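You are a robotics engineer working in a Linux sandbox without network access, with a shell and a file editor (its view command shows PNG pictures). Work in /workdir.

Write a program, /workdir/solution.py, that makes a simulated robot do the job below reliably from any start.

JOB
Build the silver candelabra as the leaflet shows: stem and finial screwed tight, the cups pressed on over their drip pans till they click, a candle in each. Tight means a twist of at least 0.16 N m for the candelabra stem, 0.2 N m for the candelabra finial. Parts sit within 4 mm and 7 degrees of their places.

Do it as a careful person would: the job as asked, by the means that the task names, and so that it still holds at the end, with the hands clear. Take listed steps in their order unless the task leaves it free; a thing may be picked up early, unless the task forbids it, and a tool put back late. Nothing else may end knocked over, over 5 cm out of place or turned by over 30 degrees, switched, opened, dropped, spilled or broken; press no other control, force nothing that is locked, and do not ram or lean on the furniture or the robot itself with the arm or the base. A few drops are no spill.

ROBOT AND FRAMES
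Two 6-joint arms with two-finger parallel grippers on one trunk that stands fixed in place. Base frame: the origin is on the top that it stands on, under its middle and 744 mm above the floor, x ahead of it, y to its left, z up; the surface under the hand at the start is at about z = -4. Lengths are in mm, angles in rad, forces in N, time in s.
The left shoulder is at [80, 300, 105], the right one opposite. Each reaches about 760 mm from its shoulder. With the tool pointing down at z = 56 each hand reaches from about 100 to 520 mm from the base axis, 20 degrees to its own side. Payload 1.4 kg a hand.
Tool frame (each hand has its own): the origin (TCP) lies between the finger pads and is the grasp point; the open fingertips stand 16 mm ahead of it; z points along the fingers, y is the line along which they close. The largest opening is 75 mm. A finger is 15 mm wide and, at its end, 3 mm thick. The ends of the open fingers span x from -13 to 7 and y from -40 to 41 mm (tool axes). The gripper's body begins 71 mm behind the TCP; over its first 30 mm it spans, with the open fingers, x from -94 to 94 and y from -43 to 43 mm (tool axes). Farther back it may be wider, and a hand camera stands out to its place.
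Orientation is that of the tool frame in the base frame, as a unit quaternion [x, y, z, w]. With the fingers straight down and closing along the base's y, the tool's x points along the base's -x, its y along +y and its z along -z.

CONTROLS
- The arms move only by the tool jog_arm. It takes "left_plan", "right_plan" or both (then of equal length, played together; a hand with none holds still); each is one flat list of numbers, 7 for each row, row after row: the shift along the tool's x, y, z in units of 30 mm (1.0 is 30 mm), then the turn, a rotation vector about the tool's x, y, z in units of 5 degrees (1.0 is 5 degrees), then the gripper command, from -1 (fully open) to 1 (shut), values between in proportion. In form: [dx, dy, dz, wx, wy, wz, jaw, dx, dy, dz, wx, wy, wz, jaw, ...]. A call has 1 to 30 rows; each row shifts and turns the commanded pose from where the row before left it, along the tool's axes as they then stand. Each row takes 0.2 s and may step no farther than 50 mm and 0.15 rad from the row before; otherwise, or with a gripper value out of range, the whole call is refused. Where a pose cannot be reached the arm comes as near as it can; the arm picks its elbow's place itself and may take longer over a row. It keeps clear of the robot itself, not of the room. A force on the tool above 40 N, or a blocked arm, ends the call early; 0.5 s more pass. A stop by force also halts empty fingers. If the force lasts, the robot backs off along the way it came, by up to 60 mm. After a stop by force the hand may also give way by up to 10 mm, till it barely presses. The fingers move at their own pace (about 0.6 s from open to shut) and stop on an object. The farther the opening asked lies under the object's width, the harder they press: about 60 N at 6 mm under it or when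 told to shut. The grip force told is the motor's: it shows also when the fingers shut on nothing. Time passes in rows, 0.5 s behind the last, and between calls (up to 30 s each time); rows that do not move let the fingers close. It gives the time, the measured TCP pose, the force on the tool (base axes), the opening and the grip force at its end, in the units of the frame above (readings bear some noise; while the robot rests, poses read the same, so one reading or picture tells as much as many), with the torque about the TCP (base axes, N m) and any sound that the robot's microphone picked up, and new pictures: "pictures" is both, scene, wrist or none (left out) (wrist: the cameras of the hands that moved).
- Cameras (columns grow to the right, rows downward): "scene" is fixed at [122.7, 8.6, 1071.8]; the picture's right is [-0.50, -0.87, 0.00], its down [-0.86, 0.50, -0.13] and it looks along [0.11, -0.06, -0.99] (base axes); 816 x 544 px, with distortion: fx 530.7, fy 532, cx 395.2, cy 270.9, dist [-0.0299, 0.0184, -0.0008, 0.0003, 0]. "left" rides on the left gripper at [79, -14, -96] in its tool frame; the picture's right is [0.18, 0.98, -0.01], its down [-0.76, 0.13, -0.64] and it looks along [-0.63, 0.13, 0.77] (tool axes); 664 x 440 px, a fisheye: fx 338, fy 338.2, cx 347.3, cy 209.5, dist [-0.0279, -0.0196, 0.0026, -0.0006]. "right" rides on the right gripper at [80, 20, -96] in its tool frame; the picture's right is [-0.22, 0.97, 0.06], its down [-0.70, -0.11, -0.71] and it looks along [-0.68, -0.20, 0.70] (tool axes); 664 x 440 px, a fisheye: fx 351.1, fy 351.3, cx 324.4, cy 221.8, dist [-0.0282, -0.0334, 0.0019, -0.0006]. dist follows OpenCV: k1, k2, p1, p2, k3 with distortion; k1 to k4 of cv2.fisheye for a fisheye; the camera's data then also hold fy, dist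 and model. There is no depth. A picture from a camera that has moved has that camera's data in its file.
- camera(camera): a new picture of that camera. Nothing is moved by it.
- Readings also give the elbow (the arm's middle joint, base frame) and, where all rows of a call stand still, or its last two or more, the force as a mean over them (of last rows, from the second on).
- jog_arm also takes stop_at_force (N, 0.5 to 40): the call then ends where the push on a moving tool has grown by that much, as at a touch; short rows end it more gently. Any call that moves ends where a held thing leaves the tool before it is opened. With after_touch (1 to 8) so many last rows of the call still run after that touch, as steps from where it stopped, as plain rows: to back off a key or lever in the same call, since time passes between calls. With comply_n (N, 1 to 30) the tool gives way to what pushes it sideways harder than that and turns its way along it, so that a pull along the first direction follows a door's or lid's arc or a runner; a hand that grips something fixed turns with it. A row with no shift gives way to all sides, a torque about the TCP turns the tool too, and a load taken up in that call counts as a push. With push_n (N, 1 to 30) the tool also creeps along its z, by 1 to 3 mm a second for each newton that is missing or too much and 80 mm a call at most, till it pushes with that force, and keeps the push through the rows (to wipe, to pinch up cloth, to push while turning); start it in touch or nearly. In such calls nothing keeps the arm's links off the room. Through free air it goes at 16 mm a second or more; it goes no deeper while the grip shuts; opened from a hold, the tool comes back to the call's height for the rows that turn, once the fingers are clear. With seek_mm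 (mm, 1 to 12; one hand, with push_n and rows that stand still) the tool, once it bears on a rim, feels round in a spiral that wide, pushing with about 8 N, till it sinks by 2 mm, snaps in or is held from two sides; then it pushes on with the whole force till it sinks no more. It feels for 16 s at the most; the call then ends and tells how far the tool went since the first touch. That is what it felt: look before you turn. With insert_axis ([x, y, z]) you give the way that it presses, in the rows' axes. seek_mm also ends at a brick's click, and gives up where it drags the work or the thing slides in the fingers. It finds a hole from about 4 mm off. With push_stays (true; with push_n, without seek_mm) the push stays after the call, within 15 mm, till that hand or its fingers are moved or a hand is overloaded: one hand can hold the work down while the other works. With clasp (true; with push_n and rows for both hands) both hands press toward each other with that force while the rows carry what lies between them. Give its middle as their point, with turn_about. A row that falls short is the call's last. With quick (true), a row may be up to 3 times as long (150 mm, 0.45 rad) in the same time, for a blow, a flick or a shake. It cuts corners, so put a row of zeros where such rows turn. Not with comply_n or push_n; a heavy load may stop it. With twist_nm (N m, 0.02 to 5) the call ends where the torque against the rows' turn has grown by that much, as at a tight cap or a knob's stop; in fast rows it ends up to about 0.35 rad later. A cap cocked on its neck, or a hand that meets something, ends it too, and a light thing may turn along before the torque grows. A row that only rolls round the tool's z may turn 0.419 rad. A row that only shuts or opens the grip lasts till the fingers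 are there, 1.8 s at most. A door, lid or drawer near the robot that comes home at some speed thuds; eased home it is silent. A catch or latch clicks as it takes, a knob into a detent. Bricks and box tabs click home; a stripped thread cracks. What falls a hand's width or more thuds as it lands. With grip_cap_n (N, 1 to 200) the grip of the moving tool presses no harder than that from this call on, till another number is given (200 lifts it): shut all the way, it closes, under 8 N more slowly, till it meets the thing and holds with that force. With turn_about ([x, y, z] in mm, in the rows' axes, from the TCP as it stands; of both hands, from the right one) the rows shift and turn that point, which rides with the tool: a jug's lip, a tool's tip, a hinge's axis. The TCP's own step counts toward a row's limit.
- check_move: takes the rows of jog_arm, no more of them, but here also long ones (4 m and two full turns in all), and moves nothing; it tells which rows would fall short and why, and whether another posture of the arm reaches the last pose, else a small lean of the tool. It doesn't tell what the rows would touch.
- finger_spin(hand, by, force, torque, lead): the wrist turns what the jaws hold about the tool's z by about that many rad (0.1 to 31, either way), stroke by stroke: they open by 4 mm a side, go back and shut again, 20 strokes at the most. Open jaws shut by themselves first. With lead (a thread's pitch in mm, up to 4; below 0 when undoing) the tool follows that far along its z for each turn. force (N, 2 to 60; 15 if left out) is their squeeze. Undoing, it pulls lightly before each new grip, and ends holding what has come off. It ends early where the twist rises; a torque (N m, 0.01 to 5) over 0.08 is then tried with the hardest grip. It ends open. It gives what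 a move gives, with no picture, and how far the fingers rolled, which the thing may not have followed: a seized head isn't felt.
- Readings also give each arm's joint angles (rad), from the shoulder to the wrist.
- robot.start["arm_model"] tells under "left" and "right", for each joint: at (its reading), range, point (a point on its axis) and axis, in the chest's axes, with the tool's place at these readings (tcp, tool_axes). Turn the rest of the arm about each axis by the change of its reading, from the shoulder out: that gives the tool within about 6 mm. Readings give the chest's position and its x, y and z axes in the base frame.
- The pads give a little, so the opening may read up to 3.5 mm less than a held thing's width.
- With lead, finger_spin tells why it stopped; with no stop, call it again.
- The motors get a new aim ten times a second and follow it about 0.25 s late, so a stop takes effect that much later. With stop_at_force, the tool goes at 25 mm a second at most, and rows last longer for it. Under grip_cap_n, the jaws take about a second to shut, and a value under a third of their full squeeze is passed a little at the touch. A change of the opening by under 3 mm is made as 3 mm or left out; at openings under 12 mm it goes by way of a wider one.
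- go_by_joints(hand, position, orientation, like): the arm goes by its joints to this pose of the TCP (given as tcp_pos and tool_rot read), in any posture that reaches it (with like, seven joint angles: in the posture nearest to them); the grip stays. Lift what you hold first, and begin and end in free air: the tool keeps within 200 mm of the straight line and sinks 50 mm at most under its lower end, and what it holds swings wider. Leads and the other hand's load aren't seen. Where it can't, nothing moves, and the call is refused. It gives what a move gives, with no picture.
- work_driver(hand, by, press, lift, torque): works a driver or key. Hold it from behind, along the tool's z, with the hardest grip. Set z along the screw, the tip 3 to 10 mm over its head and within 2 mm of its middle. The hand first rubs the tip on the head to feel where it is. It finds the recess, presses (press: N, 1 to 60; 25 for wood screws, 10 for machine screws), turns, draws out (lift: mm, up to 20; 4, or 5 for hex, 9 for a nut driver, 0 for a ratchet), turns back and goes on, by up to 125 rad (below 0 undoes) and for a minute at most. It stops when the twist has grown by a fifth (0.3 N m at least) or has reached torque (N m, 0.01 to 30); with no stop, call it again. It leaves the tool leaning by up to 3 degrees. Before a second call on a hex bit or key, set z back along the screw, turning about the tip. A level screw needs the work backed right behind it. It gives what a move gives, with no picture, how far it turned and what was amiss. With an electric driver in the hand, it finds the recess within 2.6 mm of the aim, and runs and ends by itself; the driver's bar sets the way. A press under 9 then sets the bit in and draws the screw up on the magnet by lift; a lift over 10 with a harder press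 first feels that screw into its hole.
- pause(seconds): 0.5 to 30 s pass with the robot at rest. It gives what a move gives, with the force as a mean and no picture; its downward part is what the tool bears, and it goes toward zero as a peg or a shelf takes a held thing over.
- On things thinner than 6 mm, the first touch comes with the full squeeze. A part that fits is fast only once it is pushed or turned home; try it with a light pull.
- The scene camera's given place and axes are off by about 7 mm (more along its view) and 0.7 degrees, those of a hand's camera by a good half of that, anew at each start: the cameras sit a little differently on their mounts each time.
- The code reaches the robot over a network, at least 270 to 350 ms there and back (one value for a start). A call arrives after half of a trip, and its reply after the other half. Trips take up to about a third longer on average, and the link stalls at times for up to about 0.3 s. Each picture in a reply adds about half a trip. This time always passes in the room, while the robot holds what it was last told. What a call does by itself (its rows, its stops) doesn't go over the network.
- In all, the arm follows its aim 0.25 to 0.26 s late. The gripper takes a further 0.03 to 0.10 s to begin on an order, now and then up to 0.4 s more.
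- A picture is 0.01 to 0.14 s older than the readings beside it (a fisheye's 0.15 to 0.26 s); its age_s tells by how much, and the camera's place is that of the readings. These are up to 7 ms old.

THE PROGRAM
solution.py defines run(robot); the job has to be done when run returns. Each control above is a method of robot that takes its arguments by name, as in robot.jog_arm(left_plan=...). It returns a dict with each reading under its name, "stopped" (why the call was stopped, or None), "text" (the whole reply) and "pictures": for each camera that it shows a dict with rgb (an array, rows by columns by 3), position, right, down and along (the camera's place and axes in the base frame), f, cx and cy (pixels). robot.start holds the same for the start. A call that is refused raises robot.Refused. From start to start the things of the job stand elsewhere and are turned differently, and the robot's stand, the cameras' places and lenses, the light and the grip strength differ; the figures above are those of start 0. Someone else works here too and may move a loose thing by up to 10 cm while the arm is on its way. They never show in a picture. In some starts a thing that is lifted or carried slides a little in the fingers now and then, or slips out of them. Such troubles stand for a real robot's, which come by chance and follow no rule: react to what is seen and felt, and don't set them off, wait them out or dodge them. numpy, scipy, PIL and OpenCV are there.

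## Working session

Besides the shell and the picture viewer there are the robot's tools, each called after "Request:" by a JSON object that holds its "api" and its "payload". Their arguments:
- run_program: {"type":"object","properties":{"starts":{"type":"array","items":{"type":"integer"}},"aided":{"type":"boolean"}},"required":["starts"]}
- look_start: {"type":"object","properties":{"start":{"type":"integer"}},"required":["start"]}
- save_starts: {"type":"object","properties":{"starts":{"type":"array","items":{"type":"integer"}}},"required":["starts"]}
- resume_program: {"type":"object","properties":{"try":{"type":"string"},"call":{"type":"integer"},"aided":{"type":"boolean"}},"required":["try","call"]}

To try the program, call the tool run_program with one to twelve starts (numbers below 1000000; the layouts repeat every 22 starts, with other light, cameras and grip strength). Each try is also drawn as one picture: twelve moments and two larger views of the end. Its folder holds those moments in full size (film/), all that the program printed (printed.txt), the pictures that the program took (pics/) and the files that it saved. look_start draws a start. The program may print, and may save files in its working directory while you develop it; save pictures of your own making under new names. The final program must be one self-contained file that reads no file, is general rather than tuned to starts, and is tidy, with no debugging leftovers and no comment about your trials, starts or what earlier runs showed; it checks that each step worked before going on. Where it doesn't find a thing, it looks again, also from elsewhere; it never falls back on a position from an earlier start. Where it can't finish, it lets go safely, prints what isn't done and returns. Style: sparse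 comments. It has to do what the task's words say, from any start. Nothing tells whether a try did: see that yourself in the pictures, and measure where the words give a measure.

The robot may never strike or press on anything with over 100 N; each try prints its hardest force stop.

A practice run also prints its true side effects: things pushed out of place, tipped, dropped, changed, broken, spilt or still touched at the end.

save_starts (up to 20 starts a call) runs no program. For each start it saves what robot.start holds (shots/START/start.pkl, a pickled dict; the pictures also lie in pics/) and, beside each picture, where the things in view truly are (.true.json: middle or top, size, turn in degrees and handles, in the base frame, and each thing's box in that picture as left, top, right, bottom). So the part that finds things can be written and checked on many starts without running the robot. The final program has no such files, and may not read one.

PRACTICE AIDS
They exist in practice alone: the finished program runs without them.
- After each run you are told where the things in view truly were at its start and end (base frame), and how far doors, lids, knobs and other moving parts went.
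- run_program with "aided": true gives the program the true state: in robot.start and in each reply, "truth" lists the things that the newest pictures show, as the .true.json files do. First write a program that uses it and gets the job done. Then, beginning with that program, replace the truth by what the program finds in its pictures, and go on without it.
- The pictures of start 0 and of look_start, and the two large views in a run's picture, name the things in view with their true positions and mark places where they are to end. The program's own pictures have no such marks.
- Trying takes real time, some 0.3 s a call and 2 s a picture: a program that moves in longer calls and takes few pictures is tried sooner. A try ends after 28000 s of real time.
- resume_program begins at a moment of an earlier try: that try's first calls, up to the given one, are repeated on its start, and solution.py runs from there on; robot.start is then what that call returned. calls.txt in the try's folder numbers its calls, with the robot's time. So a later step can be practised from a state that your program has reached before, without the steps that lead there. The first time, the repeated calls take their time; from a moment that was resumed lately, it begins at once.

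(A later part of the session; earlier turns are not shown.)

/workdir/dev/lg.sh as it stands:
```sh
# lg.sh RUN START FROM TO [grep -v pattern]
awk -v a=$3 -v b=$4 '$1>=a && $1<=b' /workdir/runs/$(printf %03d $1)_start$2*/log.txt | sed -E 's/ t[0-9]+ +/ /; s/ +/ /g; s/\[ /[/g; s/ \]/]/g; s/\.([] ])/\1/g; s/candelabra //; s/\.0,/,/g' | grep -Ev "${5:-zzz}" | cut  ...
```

```bash
cd /workdir && sh dev/lg.sh 41 147 100 205 'search|peek' | head -90; ls runs/041_start147/film | head -20
```

```text
103 # explored {} table -5.2
103 hard arm[442 205 35]2
103 # examine arm [442.1 205.5 34.8] 1.81
112 hard arm[443 205 34]2
112 # carry arm [443 205 34] r 2530 2.5 0.9 table [151 -201 2] lean 71
112 # pry
115 take_hold l arm 0.36 [3.5 -1.2 -1.2] [0 1.9 1.4]
121 l haul 0.6301150803688695 4.536988491963113 [414.8 204.4 48.3] lag [-0.1 -2.7 -4.3 3.2 -0.8 0] F [-6 0.9 -17.9] [-2 -2 -5] o 7
122 l haul 1.0847638107963116 6.091523618920369 [414.6 203.3 48.8] lag [0.2 -3.1 -4.6 3.3 -0.2 -0.4] F [-4.5 0.8 -18.4] [-9 24 2] 
123 l haul 4.028776908644532 7.397122309135547 [415 202.8 51.7] lag [0.1 -3.4 -4.5 2.8 0.3 -0.8] F [-3.8 0.1 -18.9] [0 32 4] o 7.8
123 r [462.3 78.2 8.4] lag [0.1 10.3 6 9.2 3.5 -1.7] F [-0.8 -2 26.2] [-2 -7 -2] o 13.7
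124 T arm [434, 207, 35.0] yaw 6.0 tilt 3 d [-8.5 1.9 1]
125 l haul 6.071530340413159 8.792846965958685 [415.4 202.8 53.7] lag [-0.3 -3.8 -4.9 3 0.4 -0.8] F [-5 -1.4 -20.2] [16 19 6] o 7.
126 l haul 7.824482008810082 10.217551799118992 [415 202.2 55.5] lag [-0.5 -4.2 -5.2 3 0.3 -0.8] F [-5 -2.2 -20.9] [17 23 3] o 7.8
126 r [462.3 78.2 8.4] lag [0.1 10.3 6 9.2 3.5 -1.7] F [-0.8 -2 26.2] [-2 -7 -2] o 13.7
127 T arm [434, 206, 39.0] yaw 6.0 tilt 3 d [-8.5 0.9 5]
128 l haul 9.602347794655733 11.466389223090871 [415.2 201.8 57.3] lag [-0.5 -4.6 -5 2.6 0.4 -0.8] F [-4 -1.8 -20.9] [10 29 5] o 7
129 l haul 10.62623414643671 12.612838011884653 [415.5 201.3 58.3] lag [-0.6 -4.9 -5 2.4 0.4 -0.8] F [-3.8 -2.1 -20.9] [25 13 4] o
129 r [462.3 78.2 8.4] lag [0.1 10.3 6 9.2 3.5 -1.7] F [-0.8 -2 26.2] [-2 -7 -2] o 13.7
130 T arm [434, 206, 41.0] yaw 6.0 tilt 3 d [-8.5 0.9 7]
131 l haul 12.088791713485374 13.613031043973567 [415.5 201.3 59.7] lag [-0.6 -5.1 -5.1 2.2 0.3 -0.9] F [-2.4 -1.6 -20.4] [10 33 1
132 l haul 13.670218959634198 14.4550813514476 [415.7 200.8 61.3] lag [-0.6 -5.5 -4.7 1.7 0.4 -1] F [-4.6 -2.5 -21.8] [22 21 7] o 
132 r [462.3 78.2 8.4] lag [0.1 10.3 6 9.2 3.5 -1.7] F [-0.8 -2 26.2] [-2 -7 -2] o 13.7
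133 T arm [435, 205, 44.0] yaw 6.0 tilt 4 d [-7.5 -0.1 10]
134 l haul 14.874713902463585 15.176682164638693 [416.3 200.6 62.5] lag [-0.6 -5.6 -4.8 1.7 0.3 -1.1] F [-2 -1.6 -20.4] [11 29 17]
135 l haul 15.373064411066151 15.84844792696953 [416.6 200.6 62.9] lag [-0.6 -5.8 -4.8 1.6 0.3 -1.1] F [-3.4 -2.2 -21.5] [12 32 16
135 r [462.3 78.2 8.4] lag [0.1 10.3 6 9.2 3.5 -1.7] F [-0.8 -2 26.2] [-2 -7 -2] o 13.7
136 T arm [435, 205, 44.0] yaw 6.0 tilt 4 d [-7.5 -0.1 10]
137 l haul 15.624630864259197 16.495057043981063 [416.4 200.6 63.2] lag [-0.6 -6 -4.9 1.5 0.2 -1.1] F [-2.9 -1.7 -21.8] [19 29 20]
138 l haul 16.12128016630354 17.092001230788163 [417 200.5 63.7] lag [-0.6 -6.2 -4.9 1.5 0.2 -1.1] F [-2.4 -2.1 -21.6] [20 31 18] 
138 r [462.3 78.2 8.4] lag [0.1 10.3 6 9.2 3.5 -1.7] F [-0.8 -2 26.2] [-2 -7 -2] o 13.7
139 T arm [435, 205, 45.0] yaw 6.0 tilt 4 d [-7.5 -0.1 11]
140 l haul -8.290745789713647 5.429074578971365 [417 204.1 50.3] lag [-0.9 -1.9 -4.5 -1.5 0.6 0.1] F [-10.6 0.6 -14.7] [-14 -2 -4]
141 l haul -7.758787536968549 6.975878753696855 [417.7 203.7 50.4] lag [-0.7 -4.6 -1.7 -5.4 0.2 1.6] F [1.5 -1.2 -8.9] [-3 27 -20]
141 r [462.3 78.2 8.4] lag [0.1 10.3 6 9.2 3.5 -1.7] F [-0.8 -2 26.2] [-2 -7 -2] o 13.7
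142 T arm [435, 208, 33.0] yaw 6.0 tilt 5 d [-7.5 2.9 -1]
143 l haul -6.22862083750723 8.422862083750722 [418.6 204.7 51.6] lag [-0.4 -4.7 -4.1 -5.3 0.4 1.6] F [-5.6 0.6 -12.5] [-12 25 -15
144 l haul -6.585708476841891 10.058570847684189 [418.6 204.1 51.1] lag [-0.3 -4.9 -4.9 -6.3 0.7 1.6] F [-9.5 1.7 -17.4] [-12 25 -
144 r [462.3 78.2 8.4] lag [0.1 10.3 6 9.2 3.5 -1.7] F [-0.8 -2 26.2] [-2 -7 -2] o 13.7
145 T arm [435, 208, 33.0] yaw 6.0 tilt 5 d [-7.5 2.9 -1]
146 l haul -5.354912833748308 11.535491283374832 [419.7 204.8 51.7] lag [-0.3 -5.1 -5.2 -7.8 0.9 1.5] F [-6.8 0.9 -16.4] [-13 37 -
147 l haul -5.172454127082891 13.11724541270829 [420.1 204.3 51.6] lag [-0.5 -5.3 -6 -8.8 1.2 1.5] F [-8.7 1.3 -16.9] [-11 33 -20]
147 r [462.3 78.2 8.4] lag [0.1 10.3 6 9.2 3.5 -1.7] F [-0.8 -2 26.2] [-2 -7 -2] o 13.7
148 T arm [436, 208, 33.0] yaw 6.0 tilt 6 d [-6.5 2.9 -1]
149 l haul -2.2390710801410427 14.423907108014104 [423.5 205.1 52.1] lag [-0.6 -5.6 -6.2 -9.8 1 1.8] F [-8.7 1.5 -16.7] [-19 32 -2
150 l haul 5.744349651997392 15.22556503480026 [430.8 208.1 55.6] lag [-0.7 -5.4 -6.7 -9.9 0.8 2.7] F [-9.4 1.6 -18] [-19 29 -42] 
150 r [462.3 78.2 8.4] lag [0.1 10.3 6 9.2 3.5 -1.7] F [-0.8 -2 26.2] [-2 -7 -2] o 13.7
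151 T arm [446, 211, 36.0] yaw 3.0 tilt 6 d [3.5 5.9 2]
152 l haul 25.626434381731283 14.837356561826871 [445.5 209.7 68.8] lag [-0.6 -3.2 -6.4 -9.4 0.3 3.6] F [-13.2 3.2 -17.5] [-17 10 
153 l haul -3.540399815083282 4.954039981508329 [445.6 212.6 59.4] lag [-0.8 -0.7 -4.1 -3.9 0.8 1.7] F [-11.3 1.6 -9.8] [-26 -17 -
153 r [462.3 78.2 8.4] lag [0.1 10.3 6 9.2 3.5 -1.7] F [-0.8 -2 26.2] [-2 -7 -2] o 13.7
154 T arm [461, 215, 40.0] yaw -1.0 tilt 6 d [18.5 9.9 6]
155 l haul -2.6726185763960406 6.467261857639604 [446.1 213.5 60.2] lag [-0.7 -3.7 -3 -8.7 2.7 3.3] F [-4.2 -0.3 -7.9] [-22 30 -50
156 l haul -1.563522444489678 7.9563522444489685 [447.2 213.6 60.5] lag [-0.9 -3.7 -3.6 -10.3 3 3.3] F [-6.2 -0.1 -8.2] [-25 30 -5
156 r [462.3 78.2 8.4] lag [0.1 10.3 6 9.2 3.5 -1.7] F [-0.8 -2 26.2] [-2 -7 -2] o 13.7
157 T arm [462, 215, 40.0] yaw -1.0 tilt 7 d [19.5 9.9 6]
158 l haul -1.1642541026983968 9.516425410269841 [447.6 213.6 60.5] lag [-1.1 -3.7 -4.4 -11.9 3.4 3.3] F [-8.9 -0.3 -8.2] [-29 28 
159 l haul -0.14102546438230545 11.014102546438233 [448.6 213.4 60.9] lag [-1.2 -3.9 -4.8 -13.7 3.8 3.3] F [-12 0.4 -9.5] [-28 24 
159 r [462.3 78.2 8.4] lag [0.1 10.3 6 9.2 3.5 -1.7] F [-0.8 -2 26.2] [-2 -7 -2] o 13.7
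160 T arm [463, 215, 40.0] yaw -1.0 tilt 7 d [20.5 9.9 6]
161 l haul 1.0805784525786784 12.491942154742134 [449.8 213.1 61.2] lag [-1.4 -3.8 -5.5 -15.2 4.2 3.3] F [-12.7 0.2 -10.6] [-25 31
162 l haul 13.114631039932885 12.888536896006713 [461.9 217.5 62.8] lag [-0.9 -3.8 -5.8 -14 4.1 3.6] F [-13.1 1 -12.3] [-38 22 -63
162 r [462.3 78.2 8.4] lag [0.1 10.3 6 9.2 3.5 -1.7] F [-0.8 -2 26.2] [-2 -7 -2] o 13.7
163 T arm [475, 217, 42.0] yaw -4.0 tilt 8 d [32.5 11.9 8]
164 l haul 21.900243299665448 13.115121760759083 [471.3 219.2 63.2] lag [-0.5 -2.2 -5.8 -13.2 3.3 4.7] F [-18 4.1 -13.3] [-53 19 -
165 l haul -0.6533637754932156 4.6653363775493215 [470.2 219.4 62.9] lag [-0.7 -1.1 -3.7 -0.2 1.7 2.3] F [-9.2 1.8 -11.4] [-45 -18
165 r [462.3 78.2 8.4] lag [0.1 10.3 6 9.2 3.5 -1.7] F [-0.8 -2 26.2] [-2 -7 -2] o 13.7
166 T arm [485, 219, 43.0] yaw -6.0 tilt 8 d [42.5 13.9 9]
167 l haul 0.10602898623321952 6.189397101376678 [470.3 219.3 63.7] lag [-0.7 -3.6 -3.8 -1.1 2.1 4.1] F [-3.9 0.5 -10.9] [-31 19 -
168 l haul 0.7077580549505597 7.729224194504944 [470.7 219.3 64.1] lag [-0.8 -4 -4.3 -1.6 2.2 4.1] F [-5.1 0.8 -13.4] [-35 14 -62]
168 r [462.3 78.2 8.4] lag [0.1 10.3 6 9.2 3.5 -1.7] F [-0.8 -2 26.2] [-2 -7 -2] o 13.7
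169 T arm [485, 219, 43.0] yaw -6.0 tilt 8 d [42.5 13.9 9]
170 l haul 0.9190360460562907 9.30809639539437 [470.7 219 64.4] lag [-0.9 -4.4 -4.9 -2.2 2.5 4] F [-6.4 1.3 -15.9] [-37 18 -65] o 
171 l haul 2.703445711400265 10.729655428859973 [471.1 219.6 66.1] lag [-0.8 -4.9 -4.9 -3.2 2.6 3.7] F [-7.5 0.3 -17.2] [-34 17 -6
171 r [462.3 78.2 8.4] lag [0.1 10.3 6 9.2 3.5 -1.7] F [-0.8 -2 26.2] [-2 -7 -2] o 13.7
172 T arm [485, 218, 44.0] yaw -6.0 tilt 9 d [42.5 12.9 10]
173 l haul 4.569865423748695 12.143013457625129 [471.8 219.1 67.9] lag [-0.9 -5 -5.7 -3.4 2.9 3.6] F [-7.3 -0.1 -17.6] [-29 14 -61
174 l haul 6.914731337272368 13.508526866272762 [471.9 218.5 70.4] lag [-1 -5.2 -6.2 -4 3.1 3.3] F [-8.2 0.5 -18.3] [-33 15 -53] o
174 r [462.3 78.2 8.4] lag [0.1 10.3 6 9.2 3.5 -1.7] F [-0.8 -2 26.2] [-2 -7 -2] o 13.7
175 T arm [485, 218, 48.0] yaw -6.0 tilt 10 d [42.5 12.9 14]
176 l haul 11.594004568146623 14.640599543185337 [472.4 216.7 75.3] lag [-1 -4.7 -6.2 -5.1 3.6 2.6] F [-11 -1 -19.9] [-18 15 -46] 
177 l haul 20.04868137632421 15.395131862367577 [475.9 215.3 83.1] lag [-1.2 -3.2 -6.3 -5.2 3.9 2.2] F [-14 -1.1 -20.6] [-10 18 -4
177 r [462.3 78.2 8.4] lag [0.1 10.3 6 9.2 3.5 -1.7] F [-0.8 -2 26.2] [-2 -7 -2] o 13.7
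178 T arm [483, 177, 32.0] yaw -178.0 tilt 98 d [40.5 -28.1 -2]
179 l haul 26.860584504565313 15.940172296191749 [480.3 214.4 88.7] lag [-1.2 -3.7 -5.8 -5.5 4 2.1] F [-12.8 -0.8 -20.1] [-8 29 -4
185 hold l arm 0.41 [1.6 3.3 1.2] [-11.7 -15.4 9.9]
188 hold l arm 0.37 [1.2 1.3 2] [1 -18.6 2.7]
190 !! {'stopped': 'stopped in row 6 (left hand): the arm was blocked; the commanded pose is now the measured one', 'stopped in ro
190 ## PRINT the left arm stopped: stopped in row 6 (left hand): the arm was blocked; the commanded pose is now the measured one b
190 # recover
00_0s.png
01_29s.png
02_57s.png
03_86s.png
04_122s.png
05_159s.png
06_189s.png
07_260s.png
08_323s.png
09_402s.png
10_508s.png
11_601s.png
```

```bash
cd /workdir && ls runs/041_start147/pics | tail -30 | tr '\n' ' '; cat dev/mont.py; cd runs/041_start147/film && python3 /workdir/dev/mont.py 3 0.6 06_189s.png 07_260s.png 08_323s.png 09_402s.png 10_508s.png 11_601s.png
```

```text
213_left.json 213_left.png 220_left.json 220_left.png 224_left.json 224_left.png 231_left.json 231_left.png 239_left.json 239_left.png 247_left.json 247_left.png 253_left.json 253_left.png 261_left.json 261_left.png 267_left.json 267_left.png 280_left.json 280_left.png 284_left.json 284_left.png 287_left.json 287_left.png 293_right.json 293_right.png 296_right.json 296_right.png 300_right.json 300_right.png import sys
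from PIL import Image
def mont(files,cols=2,scale=1,out='/tmp/m.png'):
    I=[Image.open(f).convert('RGB') for f in files]
    I=[i.resize((int(i.width*scale),int(i.height*scale)),Image.LANCZOS) for i in I]
    w=max(i.width for i in I);h=max(i.height for i in I)
    W=Image.new('RGB',(w*cols,h*((len(I)+cols-1)//cols)))
    for k,i in enumerate(I): W.paste(i,((k%cols)*w,(k//cols)*h))
    W.save(out)
if __name__=='__main__': mont(sys.argv[3:],int(sys.argv[1]),float(sys.argv[2]))
```

View /tmp/m.png

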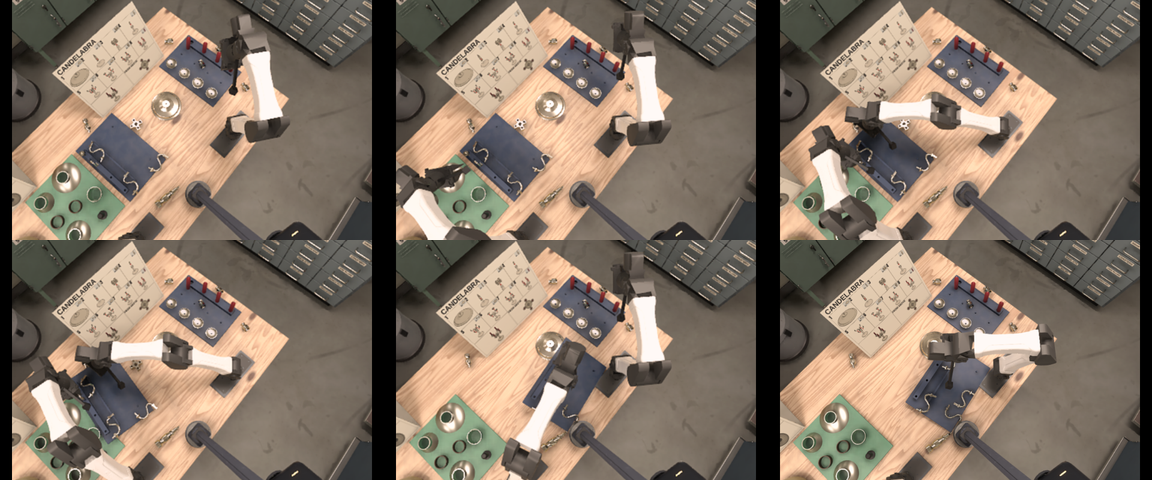

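```bash
cd /workdir; cat src/25_parts.py; sed -n 1,200p src/20_shapes.py | grep -n -i -B1 -A14 "def tube\|CURVE\|\"arm\"" | head -70; for s in 169 191; do echo == $s; sh dev/lg.sh 41 $s 100 260 'search|peek' | grep ' T arm\|hold\|PRINT' | cut -c1-70 | awk 'NR%2==0'; done
```

```text
def hub_outline():
    quarter = np.vstack([[[28, -7.4], [28, 7.4]], arc(14.2, 31.4, 58.6, 4)])
    turns = [about(2, k * np.pi / 2)[:2, :2].T for k in range(4)]
    holes = [square(3.9, SOCKET_RADIUS)[::-1] @ t for t in turns]
    return [np.vstack([quarter @ t for t in turns]), arc(7, 345, 0, 24), *holes]


def pegs(xs, y, top):
    return [lathe([(0, 8), (3.5, 8), (3.5, top), (0, top)], x, y, 4) for x in xs]


SOCKET_RADIUS, ARM_SPAN = 20.5, 75.0
SHAPES = {
    "foot": Shape(lathe([(0, 0), (69.5, 0), (69, 6.9), (64, 10), (57.5, 15.1), (34.5, 20.2), (21, 29), (17, 34),
                         (3.5, 34), (3.5, 46.5), (2.5, 47.5), (0, 47.5)], step=2)),
    "stem": Shape(lathe([(3.8, 12), (3.8, 0), (16, 0), (16, 14), (10.3, 22), (14.2, 34), (14.2, 56), (9, 70.8),
                         (12.4, 79), (12.4, 85), (6.6, 85), (6.6, 103.7), (3.5, 103.7), (3.5, 117.5), (2.5, 118.5),
                         (0, 118.5)])),
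    "hub": Shape(prism(hub_outline(), 0, 22)),
    "finial": Shape(lathe([(3.8, 12), (3.8, 0), (11.1, 0), (11.1, 13.7), (7.3, 20), (13.2, 33), (13.2, 45.7),
                           (4.2, 56.2), (5.3, 62.4), (0, 68.5)])),
    "arm": Shape(prism([square(3.5)], -19.8, 1), prism([square(5.7)], 0, 6.1),
                 tube([(0, 4), (3, 16.6), (11, 22.8), (22, 20.8), (30.6, 9.2), (42.2, -5), (55.8, -9.1),
                       (68.4, -4.1), (ARM_SPAN, 5.6), (ARM_SPAN, 15)], 3.6),
                 lathe([(0, 12.7), (3.6, 12.7), (10.9, 20.4), (10.9, 23.5), (3.6, 23.5), (3.6, 38.7), (3, 39.7),
                        (0, 39.7)], ARM_SPAN)),
    "pan": Shape(lathe([(4.2, 2.3), (4.2, 0), (10, 0), (26, 5.3), (26, 11.4), (24.7, 11.4), (24.7, 5.7), (10, 2.3),
                        (4.2, 2.3), (4.2, 2.2)])),
    "cup": Shape(lathe([(0, 0), (9.4, 0), (9.3, 3.6), (8.1, 6.6), (8.4, 11), (13.5, 17.2), (13.5, 35.1), (14.1, 38),
                        (11.4, 38), (10.5, 36), (10.5, 20), (0, 20)])),
    "candle": Shape(lathe([(0, 0), (10, 0), (10, 82), (2.5, 94), (0.8, 94), (0.8, 102), (0, 102)])),
    "pan tray": Shape(slab(324, -114, 114, 0, 8), slab(274, -93, -59, 8, 26), *pegs((-120, -40, 40, 120), 0, 16)),
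    "arm tray": Shape(slab(324, -114, 114, 0, 8), slab(260, 30, 39, 8, 18), slab(260, 79, 99, 8, 28),
                      *pegs((-112, 112), -70, 16)),
    "plate": Shape(slab(84, -114, 114, 0, 22)),
    "mast": Shape(lathe([(0, 0), (57, 0), (57, 20), (30, 40), (0, 40)], step=8),
                  lathe([(0, 0), (50, 0), (50, 700), (0, 700)], -20, step=8)),
}
87-
88:def tube(path, radius, step=1.5):
89-    """A round rod along an (x, z) path."""
90-    path = np.array(path, float)
91-    field = Field([path], closed=False)
92-    P = np.insert(path, 1, 0, axis=1)
93-    rings = [columns(along(a, b, step), unit(b - a), [radius, 0]) for a, b in zip(P, P[1:])]
94-    return lambda X: np.hypot(field(X[..., 0], X[..., 2]), X[..., 1]) - radius, rings, []
95-
96-
97-def square(half, x=0.0):
98-    return np.array([[1, -1], [1, 1], [-1, 1], [-1, -1]]) * half + [x, 0]
99-
100-
101-def arc(radius, start, end, count):
102-    t = np.linspace(start, end, count) * DEG
== 169
124 T arm [434, 207, 36.0] yaw 6.0 tilt 2 d [-8 1.8 0.9]
130 T arm [434, 206, 42.0] yaw 6.0 tilt 3 d [-8 0.8 6.9]
136 T arm [434, 205, 44.0] yaw 6.0 tilt 4 d [-8 -0.2 8.9]
142 T arm [435, 208, 33.0] yaw 6.0 tilt 5 d [-7 2.8 -2.1]
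148 T arm [435, 208, 33.0] yaw 6.0 tilt 5 d [-7 2.8 -2.1]
154 T arm [437, 208, 35.0] yaw 6.0 tilt 6 d [-5 2.8 -0.1]
160 T arm [455, 202, 51.0] yaw 3.0 tilt 8 d [13 -3.2 15.9]
166 T arm [456, 206, 34.0] yaw 2.0 tilt 9 d [14 0.8 -1.1]
172 T arm [458, 206, 34.0] yaw 2.0 tilt 10 d [16 0.8 -1.1]
178 T arm [481, 203, 35.0] yaw -2.0 tilt 12 d [39 -2.2 -0.1]
184 T arm [484, 201, 39.0] yaw -2.0 tilt 21 d [42 -4.2 3.9]
190 T arm [484, 198, 54.0] yaw -3.0 tilt 21 d [42 -7.2 18.9]
196 T arm [485, 198, 56.0] yaw -3.0 tilt 21 d [43 -7.2 20.9]
209 hold l arm 0.34 [-1.8 1.3 1.2] [3.6 7.7 -7.8]
215 ## PRINT the arm is gone build recover set_down put_down reach mov
== 191
120 ## PRINT the arm is gone build mr set_aside carry pry take_hold
154 T arm [434, 207, 33.0] yaw 6.0 tilt 3 d [-8.5 1.9 -1.7]
160 T arm [434, 206, 40.0] yaw 6.0 tilt 3 d [-8.5 0.9 5.3]
166 T arm [434, 206, 42.0] yaw 6.0 tilt 4 d [-8.5 0.9 7.3]
172 T arm [435, 208, 33.0] yaw 6.0 tilt 5 d [-7.5 2.9 -1.7]
178 T arm [435, 208, 33.0] yaw 6.0 tilt 5 d [-7.5 2.9 -1.7]
184 T arm [438, 208, 34.0] yaw 5.0 tilt 6 d [-4.5 2.9 -0.7]
190 T arm [467, 210, 41.0] yaw 0.0 tilt 7 d [24.5 4.9 6.3]
196 T arm [468, 210, 41.0] yaw 0.0 tilt 8 d [25.5 4.9 6.3]
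202 T arm [490, 211, 42.0] yaw -4.0 tilt 9 d [47.5 5.9 7.3]
208 T arm [491, 211, 42.0] yaw -5.0 tilt 10 d [48.5 5.9 7.3]
214 T arm [491, 210, 48.0] yaw -4.0 tilt 12 d [48.5 4.9 13.3]
220 T arm [487, 169, 30.0] yaw -175.0 tilt 99 d [44.5 -36.1 -4.7]
228 ## PRINT the arm is gone build mr set_aside carry set_down put_dow
```

```bash
cd /workdir && cat src/26_grasps.py; sed -n '/^def strain/,$p' src/50_room.py
```

```text
WEIGHT = {"foot": 20, "stem": 3.6, "hub": 1.3, "finial": 1.6, "arm": 0.8, "pan": 0.4, "cup": 0.7, "candle": 0.25}
BALANCE = {"stem": (0, 0, 45), "finial": (0, 0, 31), "arm": (42, 0, 10)}


class Part:
    seat, fast, merit, examined, moves, tries = None, False, 0.0, False, 0, 0

    def __init__(self, kind, pose, shape=None):
        self.kind, self.shape, self.weight = kind, shape or SHAPES[kind], WEIGHT.get(kind)
        self.pose, self.balance = pose, np.array(BALANCE.get(kind, self.shape.centre), float)
        self.placed = kind == "foot"

    @property
    def pose(self):
        return self.body[1]

    @pose.setter
    def pose(self, pose):
        self.body, self.centre, skin = (self.shape, pose), apply(pose, self.shape.centre), apply(pose, self.shape.sparse)
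        self.top, self.breadth = skin[:, 2].max() + 3, norm((skin - self.centre)[:, :2]).max() + 3


# ---------------------------------------------------------------- ways to take hold

def across(lean, sink=None):
    """The tool gripping a rod that runs up the z axis, leaning so many degrees from straight above.

    The fingertips pass the rod's middle by sink mm."""
    R = about(1, lean * DEG) @ FLIP
    if sink is None:
        return frame(R) @ frame(p=(1, 0, -7))
    corner = R @ np.array([[7.5, 0, 16], [-6, 0, 16]]).T
    side = np.sign(lean)
    return frame(R, (-side * (sink + (side * corner[0]).min()), 0, -(R @ [0, 0, 16 - sink])[2]))


class Grasps:
    """Tool poses in the part's frame, by kind of hold and by the part's symmetry.

    Makeshift holds serve only to get a part out of a tight spot."""

    def __init__(self, holds, makeshift, turns, force=200, spare=9):
        poses, self.width, self.cost = (np.array(a) for a in zip(*holds, *makeshift))
        self.poses = frame(about(2, np.arange(turns) * 2 * np.pi / turns)) @ poses[:, None]
        self.proper, self.force = np.arange(len(poses)) < len(holds), force
        self.opening = np.minimum(self.width + 2 * np.where(self.proper, spare, 5), 75)


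def round_holds(height, width, leans, sink=None):
    return [(shifted(across(s * lean, sink if lean > 48 else None), height * UP), width, (lean / 60) ** 2)
            for lean in leans for s in (-1, 1)]


def pinches(*spots, sinks=(3.5, 7)):
    """Holds by the fingertips from all round. A spot is a middle, the turn of the closing line, a width and a cost."""
    return [(frame(R @ about(1, spin * DEG), middle) @ frame(p=(0, 0, sink - 16)), width, cost + 3 / sink)
            for middle, R, width, cost in spots for spin in range(0, 360, 9) for sink in sinks]


def waists(*spots, **options):
    return pinches(*[(height * UP, np.eye(3), width, cost) for height, width, cost in spots], **options)


def arm_holds():
    holds = []
    for x, z, slope, cost in ((30, 9.9, -52, 0), (37, 1.3, -51, 0.1), (49, -7, -17, 0.4), (62, -6.6, 22, 0.8), (71, -0.3, 56, 1.2)):
        station = frame(about(1, (90 - slope) * DEG), (x, 0, z))
        for roll, lean, sink in itertools.product((0, 45, 78, 90, 102, 135), (60, 75, 90, 105, 120), (3.5, 5.5)):
            for half, s in itertools.product((0, 180), (-1, 1)):
                pose = station @ frame(about(2, (roll + half) * DEG)) @ across(s * lean, sink)
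                holds.append((pose, 7.2, cost + 0.4 * (5.5 - sink) + 0.3 * abs(lean - 90) / 30))
    return holds


def arm_pinches():
    """The square plug is best taken by its faces. The last holds take the arch deep between the fingers."""
    stations = ((0, -11, 0), (1, 11.5, 13), (7, 19.7, 52), (14, 22.3, 100), (34, 5, 141), (49, -7, 107), (62, -6.6, 68),
                (ARM_SPAN, 9, 0), (ARM_SPAN, 33, 0))
    spots = [((x, 0, z), about(1, slope * DEG) @ about(2, s * roll * DEG), 7.2, 1 + 4 * (x == 0) * np.sin(2 * roll * DEG) ** 2)
             for x, z, slope in stations for roll in (10, 40, 65, 90, 115, 140, 170) for s in (-1, 1)]
    return pinches(*spots, sinks=(3,)) + pinches(*[((14, 0, 22.3), about(2, turn), 7.2, 4) for turn in (0, np.pi)], sinks=(11,))


def pan_holds():
    return [(pose, width, cost + fee) for height, fee in ((8.5, 0), (12.5, 1.5))
            for pose, width, cost in round_holds(height, 52, (5, 12, 19, 26, 33, 40))]


def end_to_end(length):
    return [(frame(about(0, s * np.pi / 2), length / 2 * UP) @ frame(p=-7 * UP), length, 2) for s in (-1, 1)]


LEANS = (20, 30, 40, 53, 57, 61, 66, 72, 80, 90)
GRASPS = {
    "stem": Grasps(round_holds(45, 28.4, LEANS, 11), waists((40, 28.4, 0.2), (50, 28.4, 0.2), (59, 28.4, 2), (72, 24, 3), (20, 29, 3)), 24),
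    "hub": Grasps(round_holds(13, 55.6, (5, 15, 25, 35, 45)),
                  waists((14, 55.6, 0)) + pinches(((21, 0, 13), np.eye(3), 14.8, 1)), 4),
    "finial": Grasps(round_holds(40, 26, LEANS, 10), waists((39, 26, 0), (7, 22, 1.5)), 24),
    "arm": Grasps(arm_holds(), arm_pinches(), 1, spare=6),
    "pan": Grasps(pan_holds(), waists((8.5, 52, 0)), 24, force=25, spare=7),
    "cup": Grasps(round_holds(29, 27, LEANS, 10), waists((26, 27, 0), sinks=(0.7, 3.5, 7)) + end_to_end(38), 24),
    "candle": Grasps(round_holds(62, 20, LEANS, 7), waists((30, 20, 0.3), (55, 20, 0), (76, 20, 0.3)), 24, force=15),
}
def strain(q, margin=0.0):
    """The cost of postures near the joints' ends or stretched out."""
    stretched = np.maximum(0.62 + 3.5 * margin - q[..., 2], 0) / 0.2 + np.maximum(np.abs(q[..., 4] - np.pi / 2) - 0.9, 0) / 0.3
    cramped = np.maximum(0.25 + margin - play(q), 0) / (0.25 - margin)
    folded = np.maximum(60 - outreach(q), 0) / 25
    return np.where((play(q) > 0.04) & (folded < 1.5), cramped ** 2 + stretched ** 2 + folded ** 2, np.inf)


def crowding(clearance):
    return np.maximum(2.5 - clearance, 0) ** 2 / 3 + 8 * np.maximum(0.3 - clearance, 0)


def lowest(tool, opening):
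    """The height of the hand's lowest corner."""
    x, y, z, height = np.moveaxis(tool[..., 2, :], -1, 0)
    return height + (np.stack([x, -abs(y), z], -1) @ HAND_CORNERS.T).min(-1) - abs(y) * opening / 2


def lies(pose):
    return 0.6 < tilt(pose) < 2.5


def wedge(tool):
    """Where one finger is much the lower, the shift that brings it close up to the part."""
    return 4.5 * np.sign(tool[..., 2:3, 1]) * np.clip(4 * abs(tool[..., 2:3, 1]) - 1, 0, 1) * tool[..., :3, 1]


def hold_costs(room, arm, part, pose, lift, wanted=slice(None), holds=None, roughly=False, margin=0.0):
    """What it costs this arm to have the part at that pose in each grasp, and to come and go."""
    grasps = GRASPS[part.kind]
    opening, itself, wedging = np.array([0 if arm.part is None else arm.opening + 12]), [], 1
    if holds is None:
        holds, opening, itself = grasps.poses[wanted], grasps.opening[wanted], [Part(part.kind, pose)]
        wedging = ~grasps.proper[wanted][:, None]
    tool = pose @ holds
    grounding = room.grounding(tool, grasps.width[0]) if lies(pose) else np.zeros(tool.shape[:2])
    tool[..., :3, 3] += wedge(tool) * (wedging * grounding)[..., None]
    height = lowest(tool, opening[:, None]) - room.table
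    at = (tool[..., 2, 2] < 0.2) & (height > -3)
    Q, cost = np.zeros((3, *at.shape, 6)), np.full(at.shape, np.inf)
    Q[:, at] = arm.inverse(np.stack([tool[at], tool[at] @ BACK, shifted(tool[at], lift)]))
    roll = abs(tool[at][:, 2, 1]) * lies(pose)
    cost[at] = strain(Q[:, at], margin).max(0)
    cost[at] += ((roll / 0.35) ** 2 + 100 * np.maximum(roll - 0.75, 0)) * np.maximum(grounding[at] ** 3, 0.35)
    if roughly:
        return cost + crowding(height)
    others = [p for p in room.parts if p is not part and norm(p.centre - pose[:3, 3]) < 450]
    for q, parts in ((Q[0], others + itself), (Q[1], others), (Q[2], others)):
        places = np.argwhere(cost < HOPELESS)
        for start in range(0, len(places), 100):
            at = tuple(places[start:start + 100].T)
            cost[at] += crowding(room.clearance(arm, q[at], opening[at[0]], parts) - 7 * margin)
    return np.where(cost < HOPELESS, cost, np.inf)


def passing_cost(giver, given, taken, width):
    """The cost of passing a part from hand to hand between those tool poses."""
    def gap(mine, theirs, radii):
        between = cdist(apply(other, theirs).reshape(-1, 3), mine).reshape(*other.shape[:-2], len(mine), -1)
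        return (between - np.add.outer(radii, radii)).min((-2, -1))

    other = inv(given) @ taken
    fingers = gap(*[np.vstack([(PADS + [0, width / 2 + spare, 0]) * [1, s, 1] for s in (-1, 1)]) for spare in (0, 9)], 0)
    bodies = gap(*[HAND_BALLS[:, :3] * [1, s * giver.side, 1] for s in (1, -1)], HAND_BALLS[:, 3])
    crossed = np.maximum(giver.side * other[..., 1, 2], 0) ** 2 + np.maximum(-giver.side * other[..., 2, 1], 0) ** 2
    return DETOUR + (24 / (fingers + 1)) ** 3 + crowding(bodies / 8 - 1.5) + ((tilt(other) - 1.75) / 0.65) ** 2 + 3 * crossed


def lift_for(part):
    """How far a part goes straight up before it is free."""
    return 35 if tilt(part.pose) < 0.5 and (part.kind in ("arm", "candle") or part.centre[2] > 70) else 14
```

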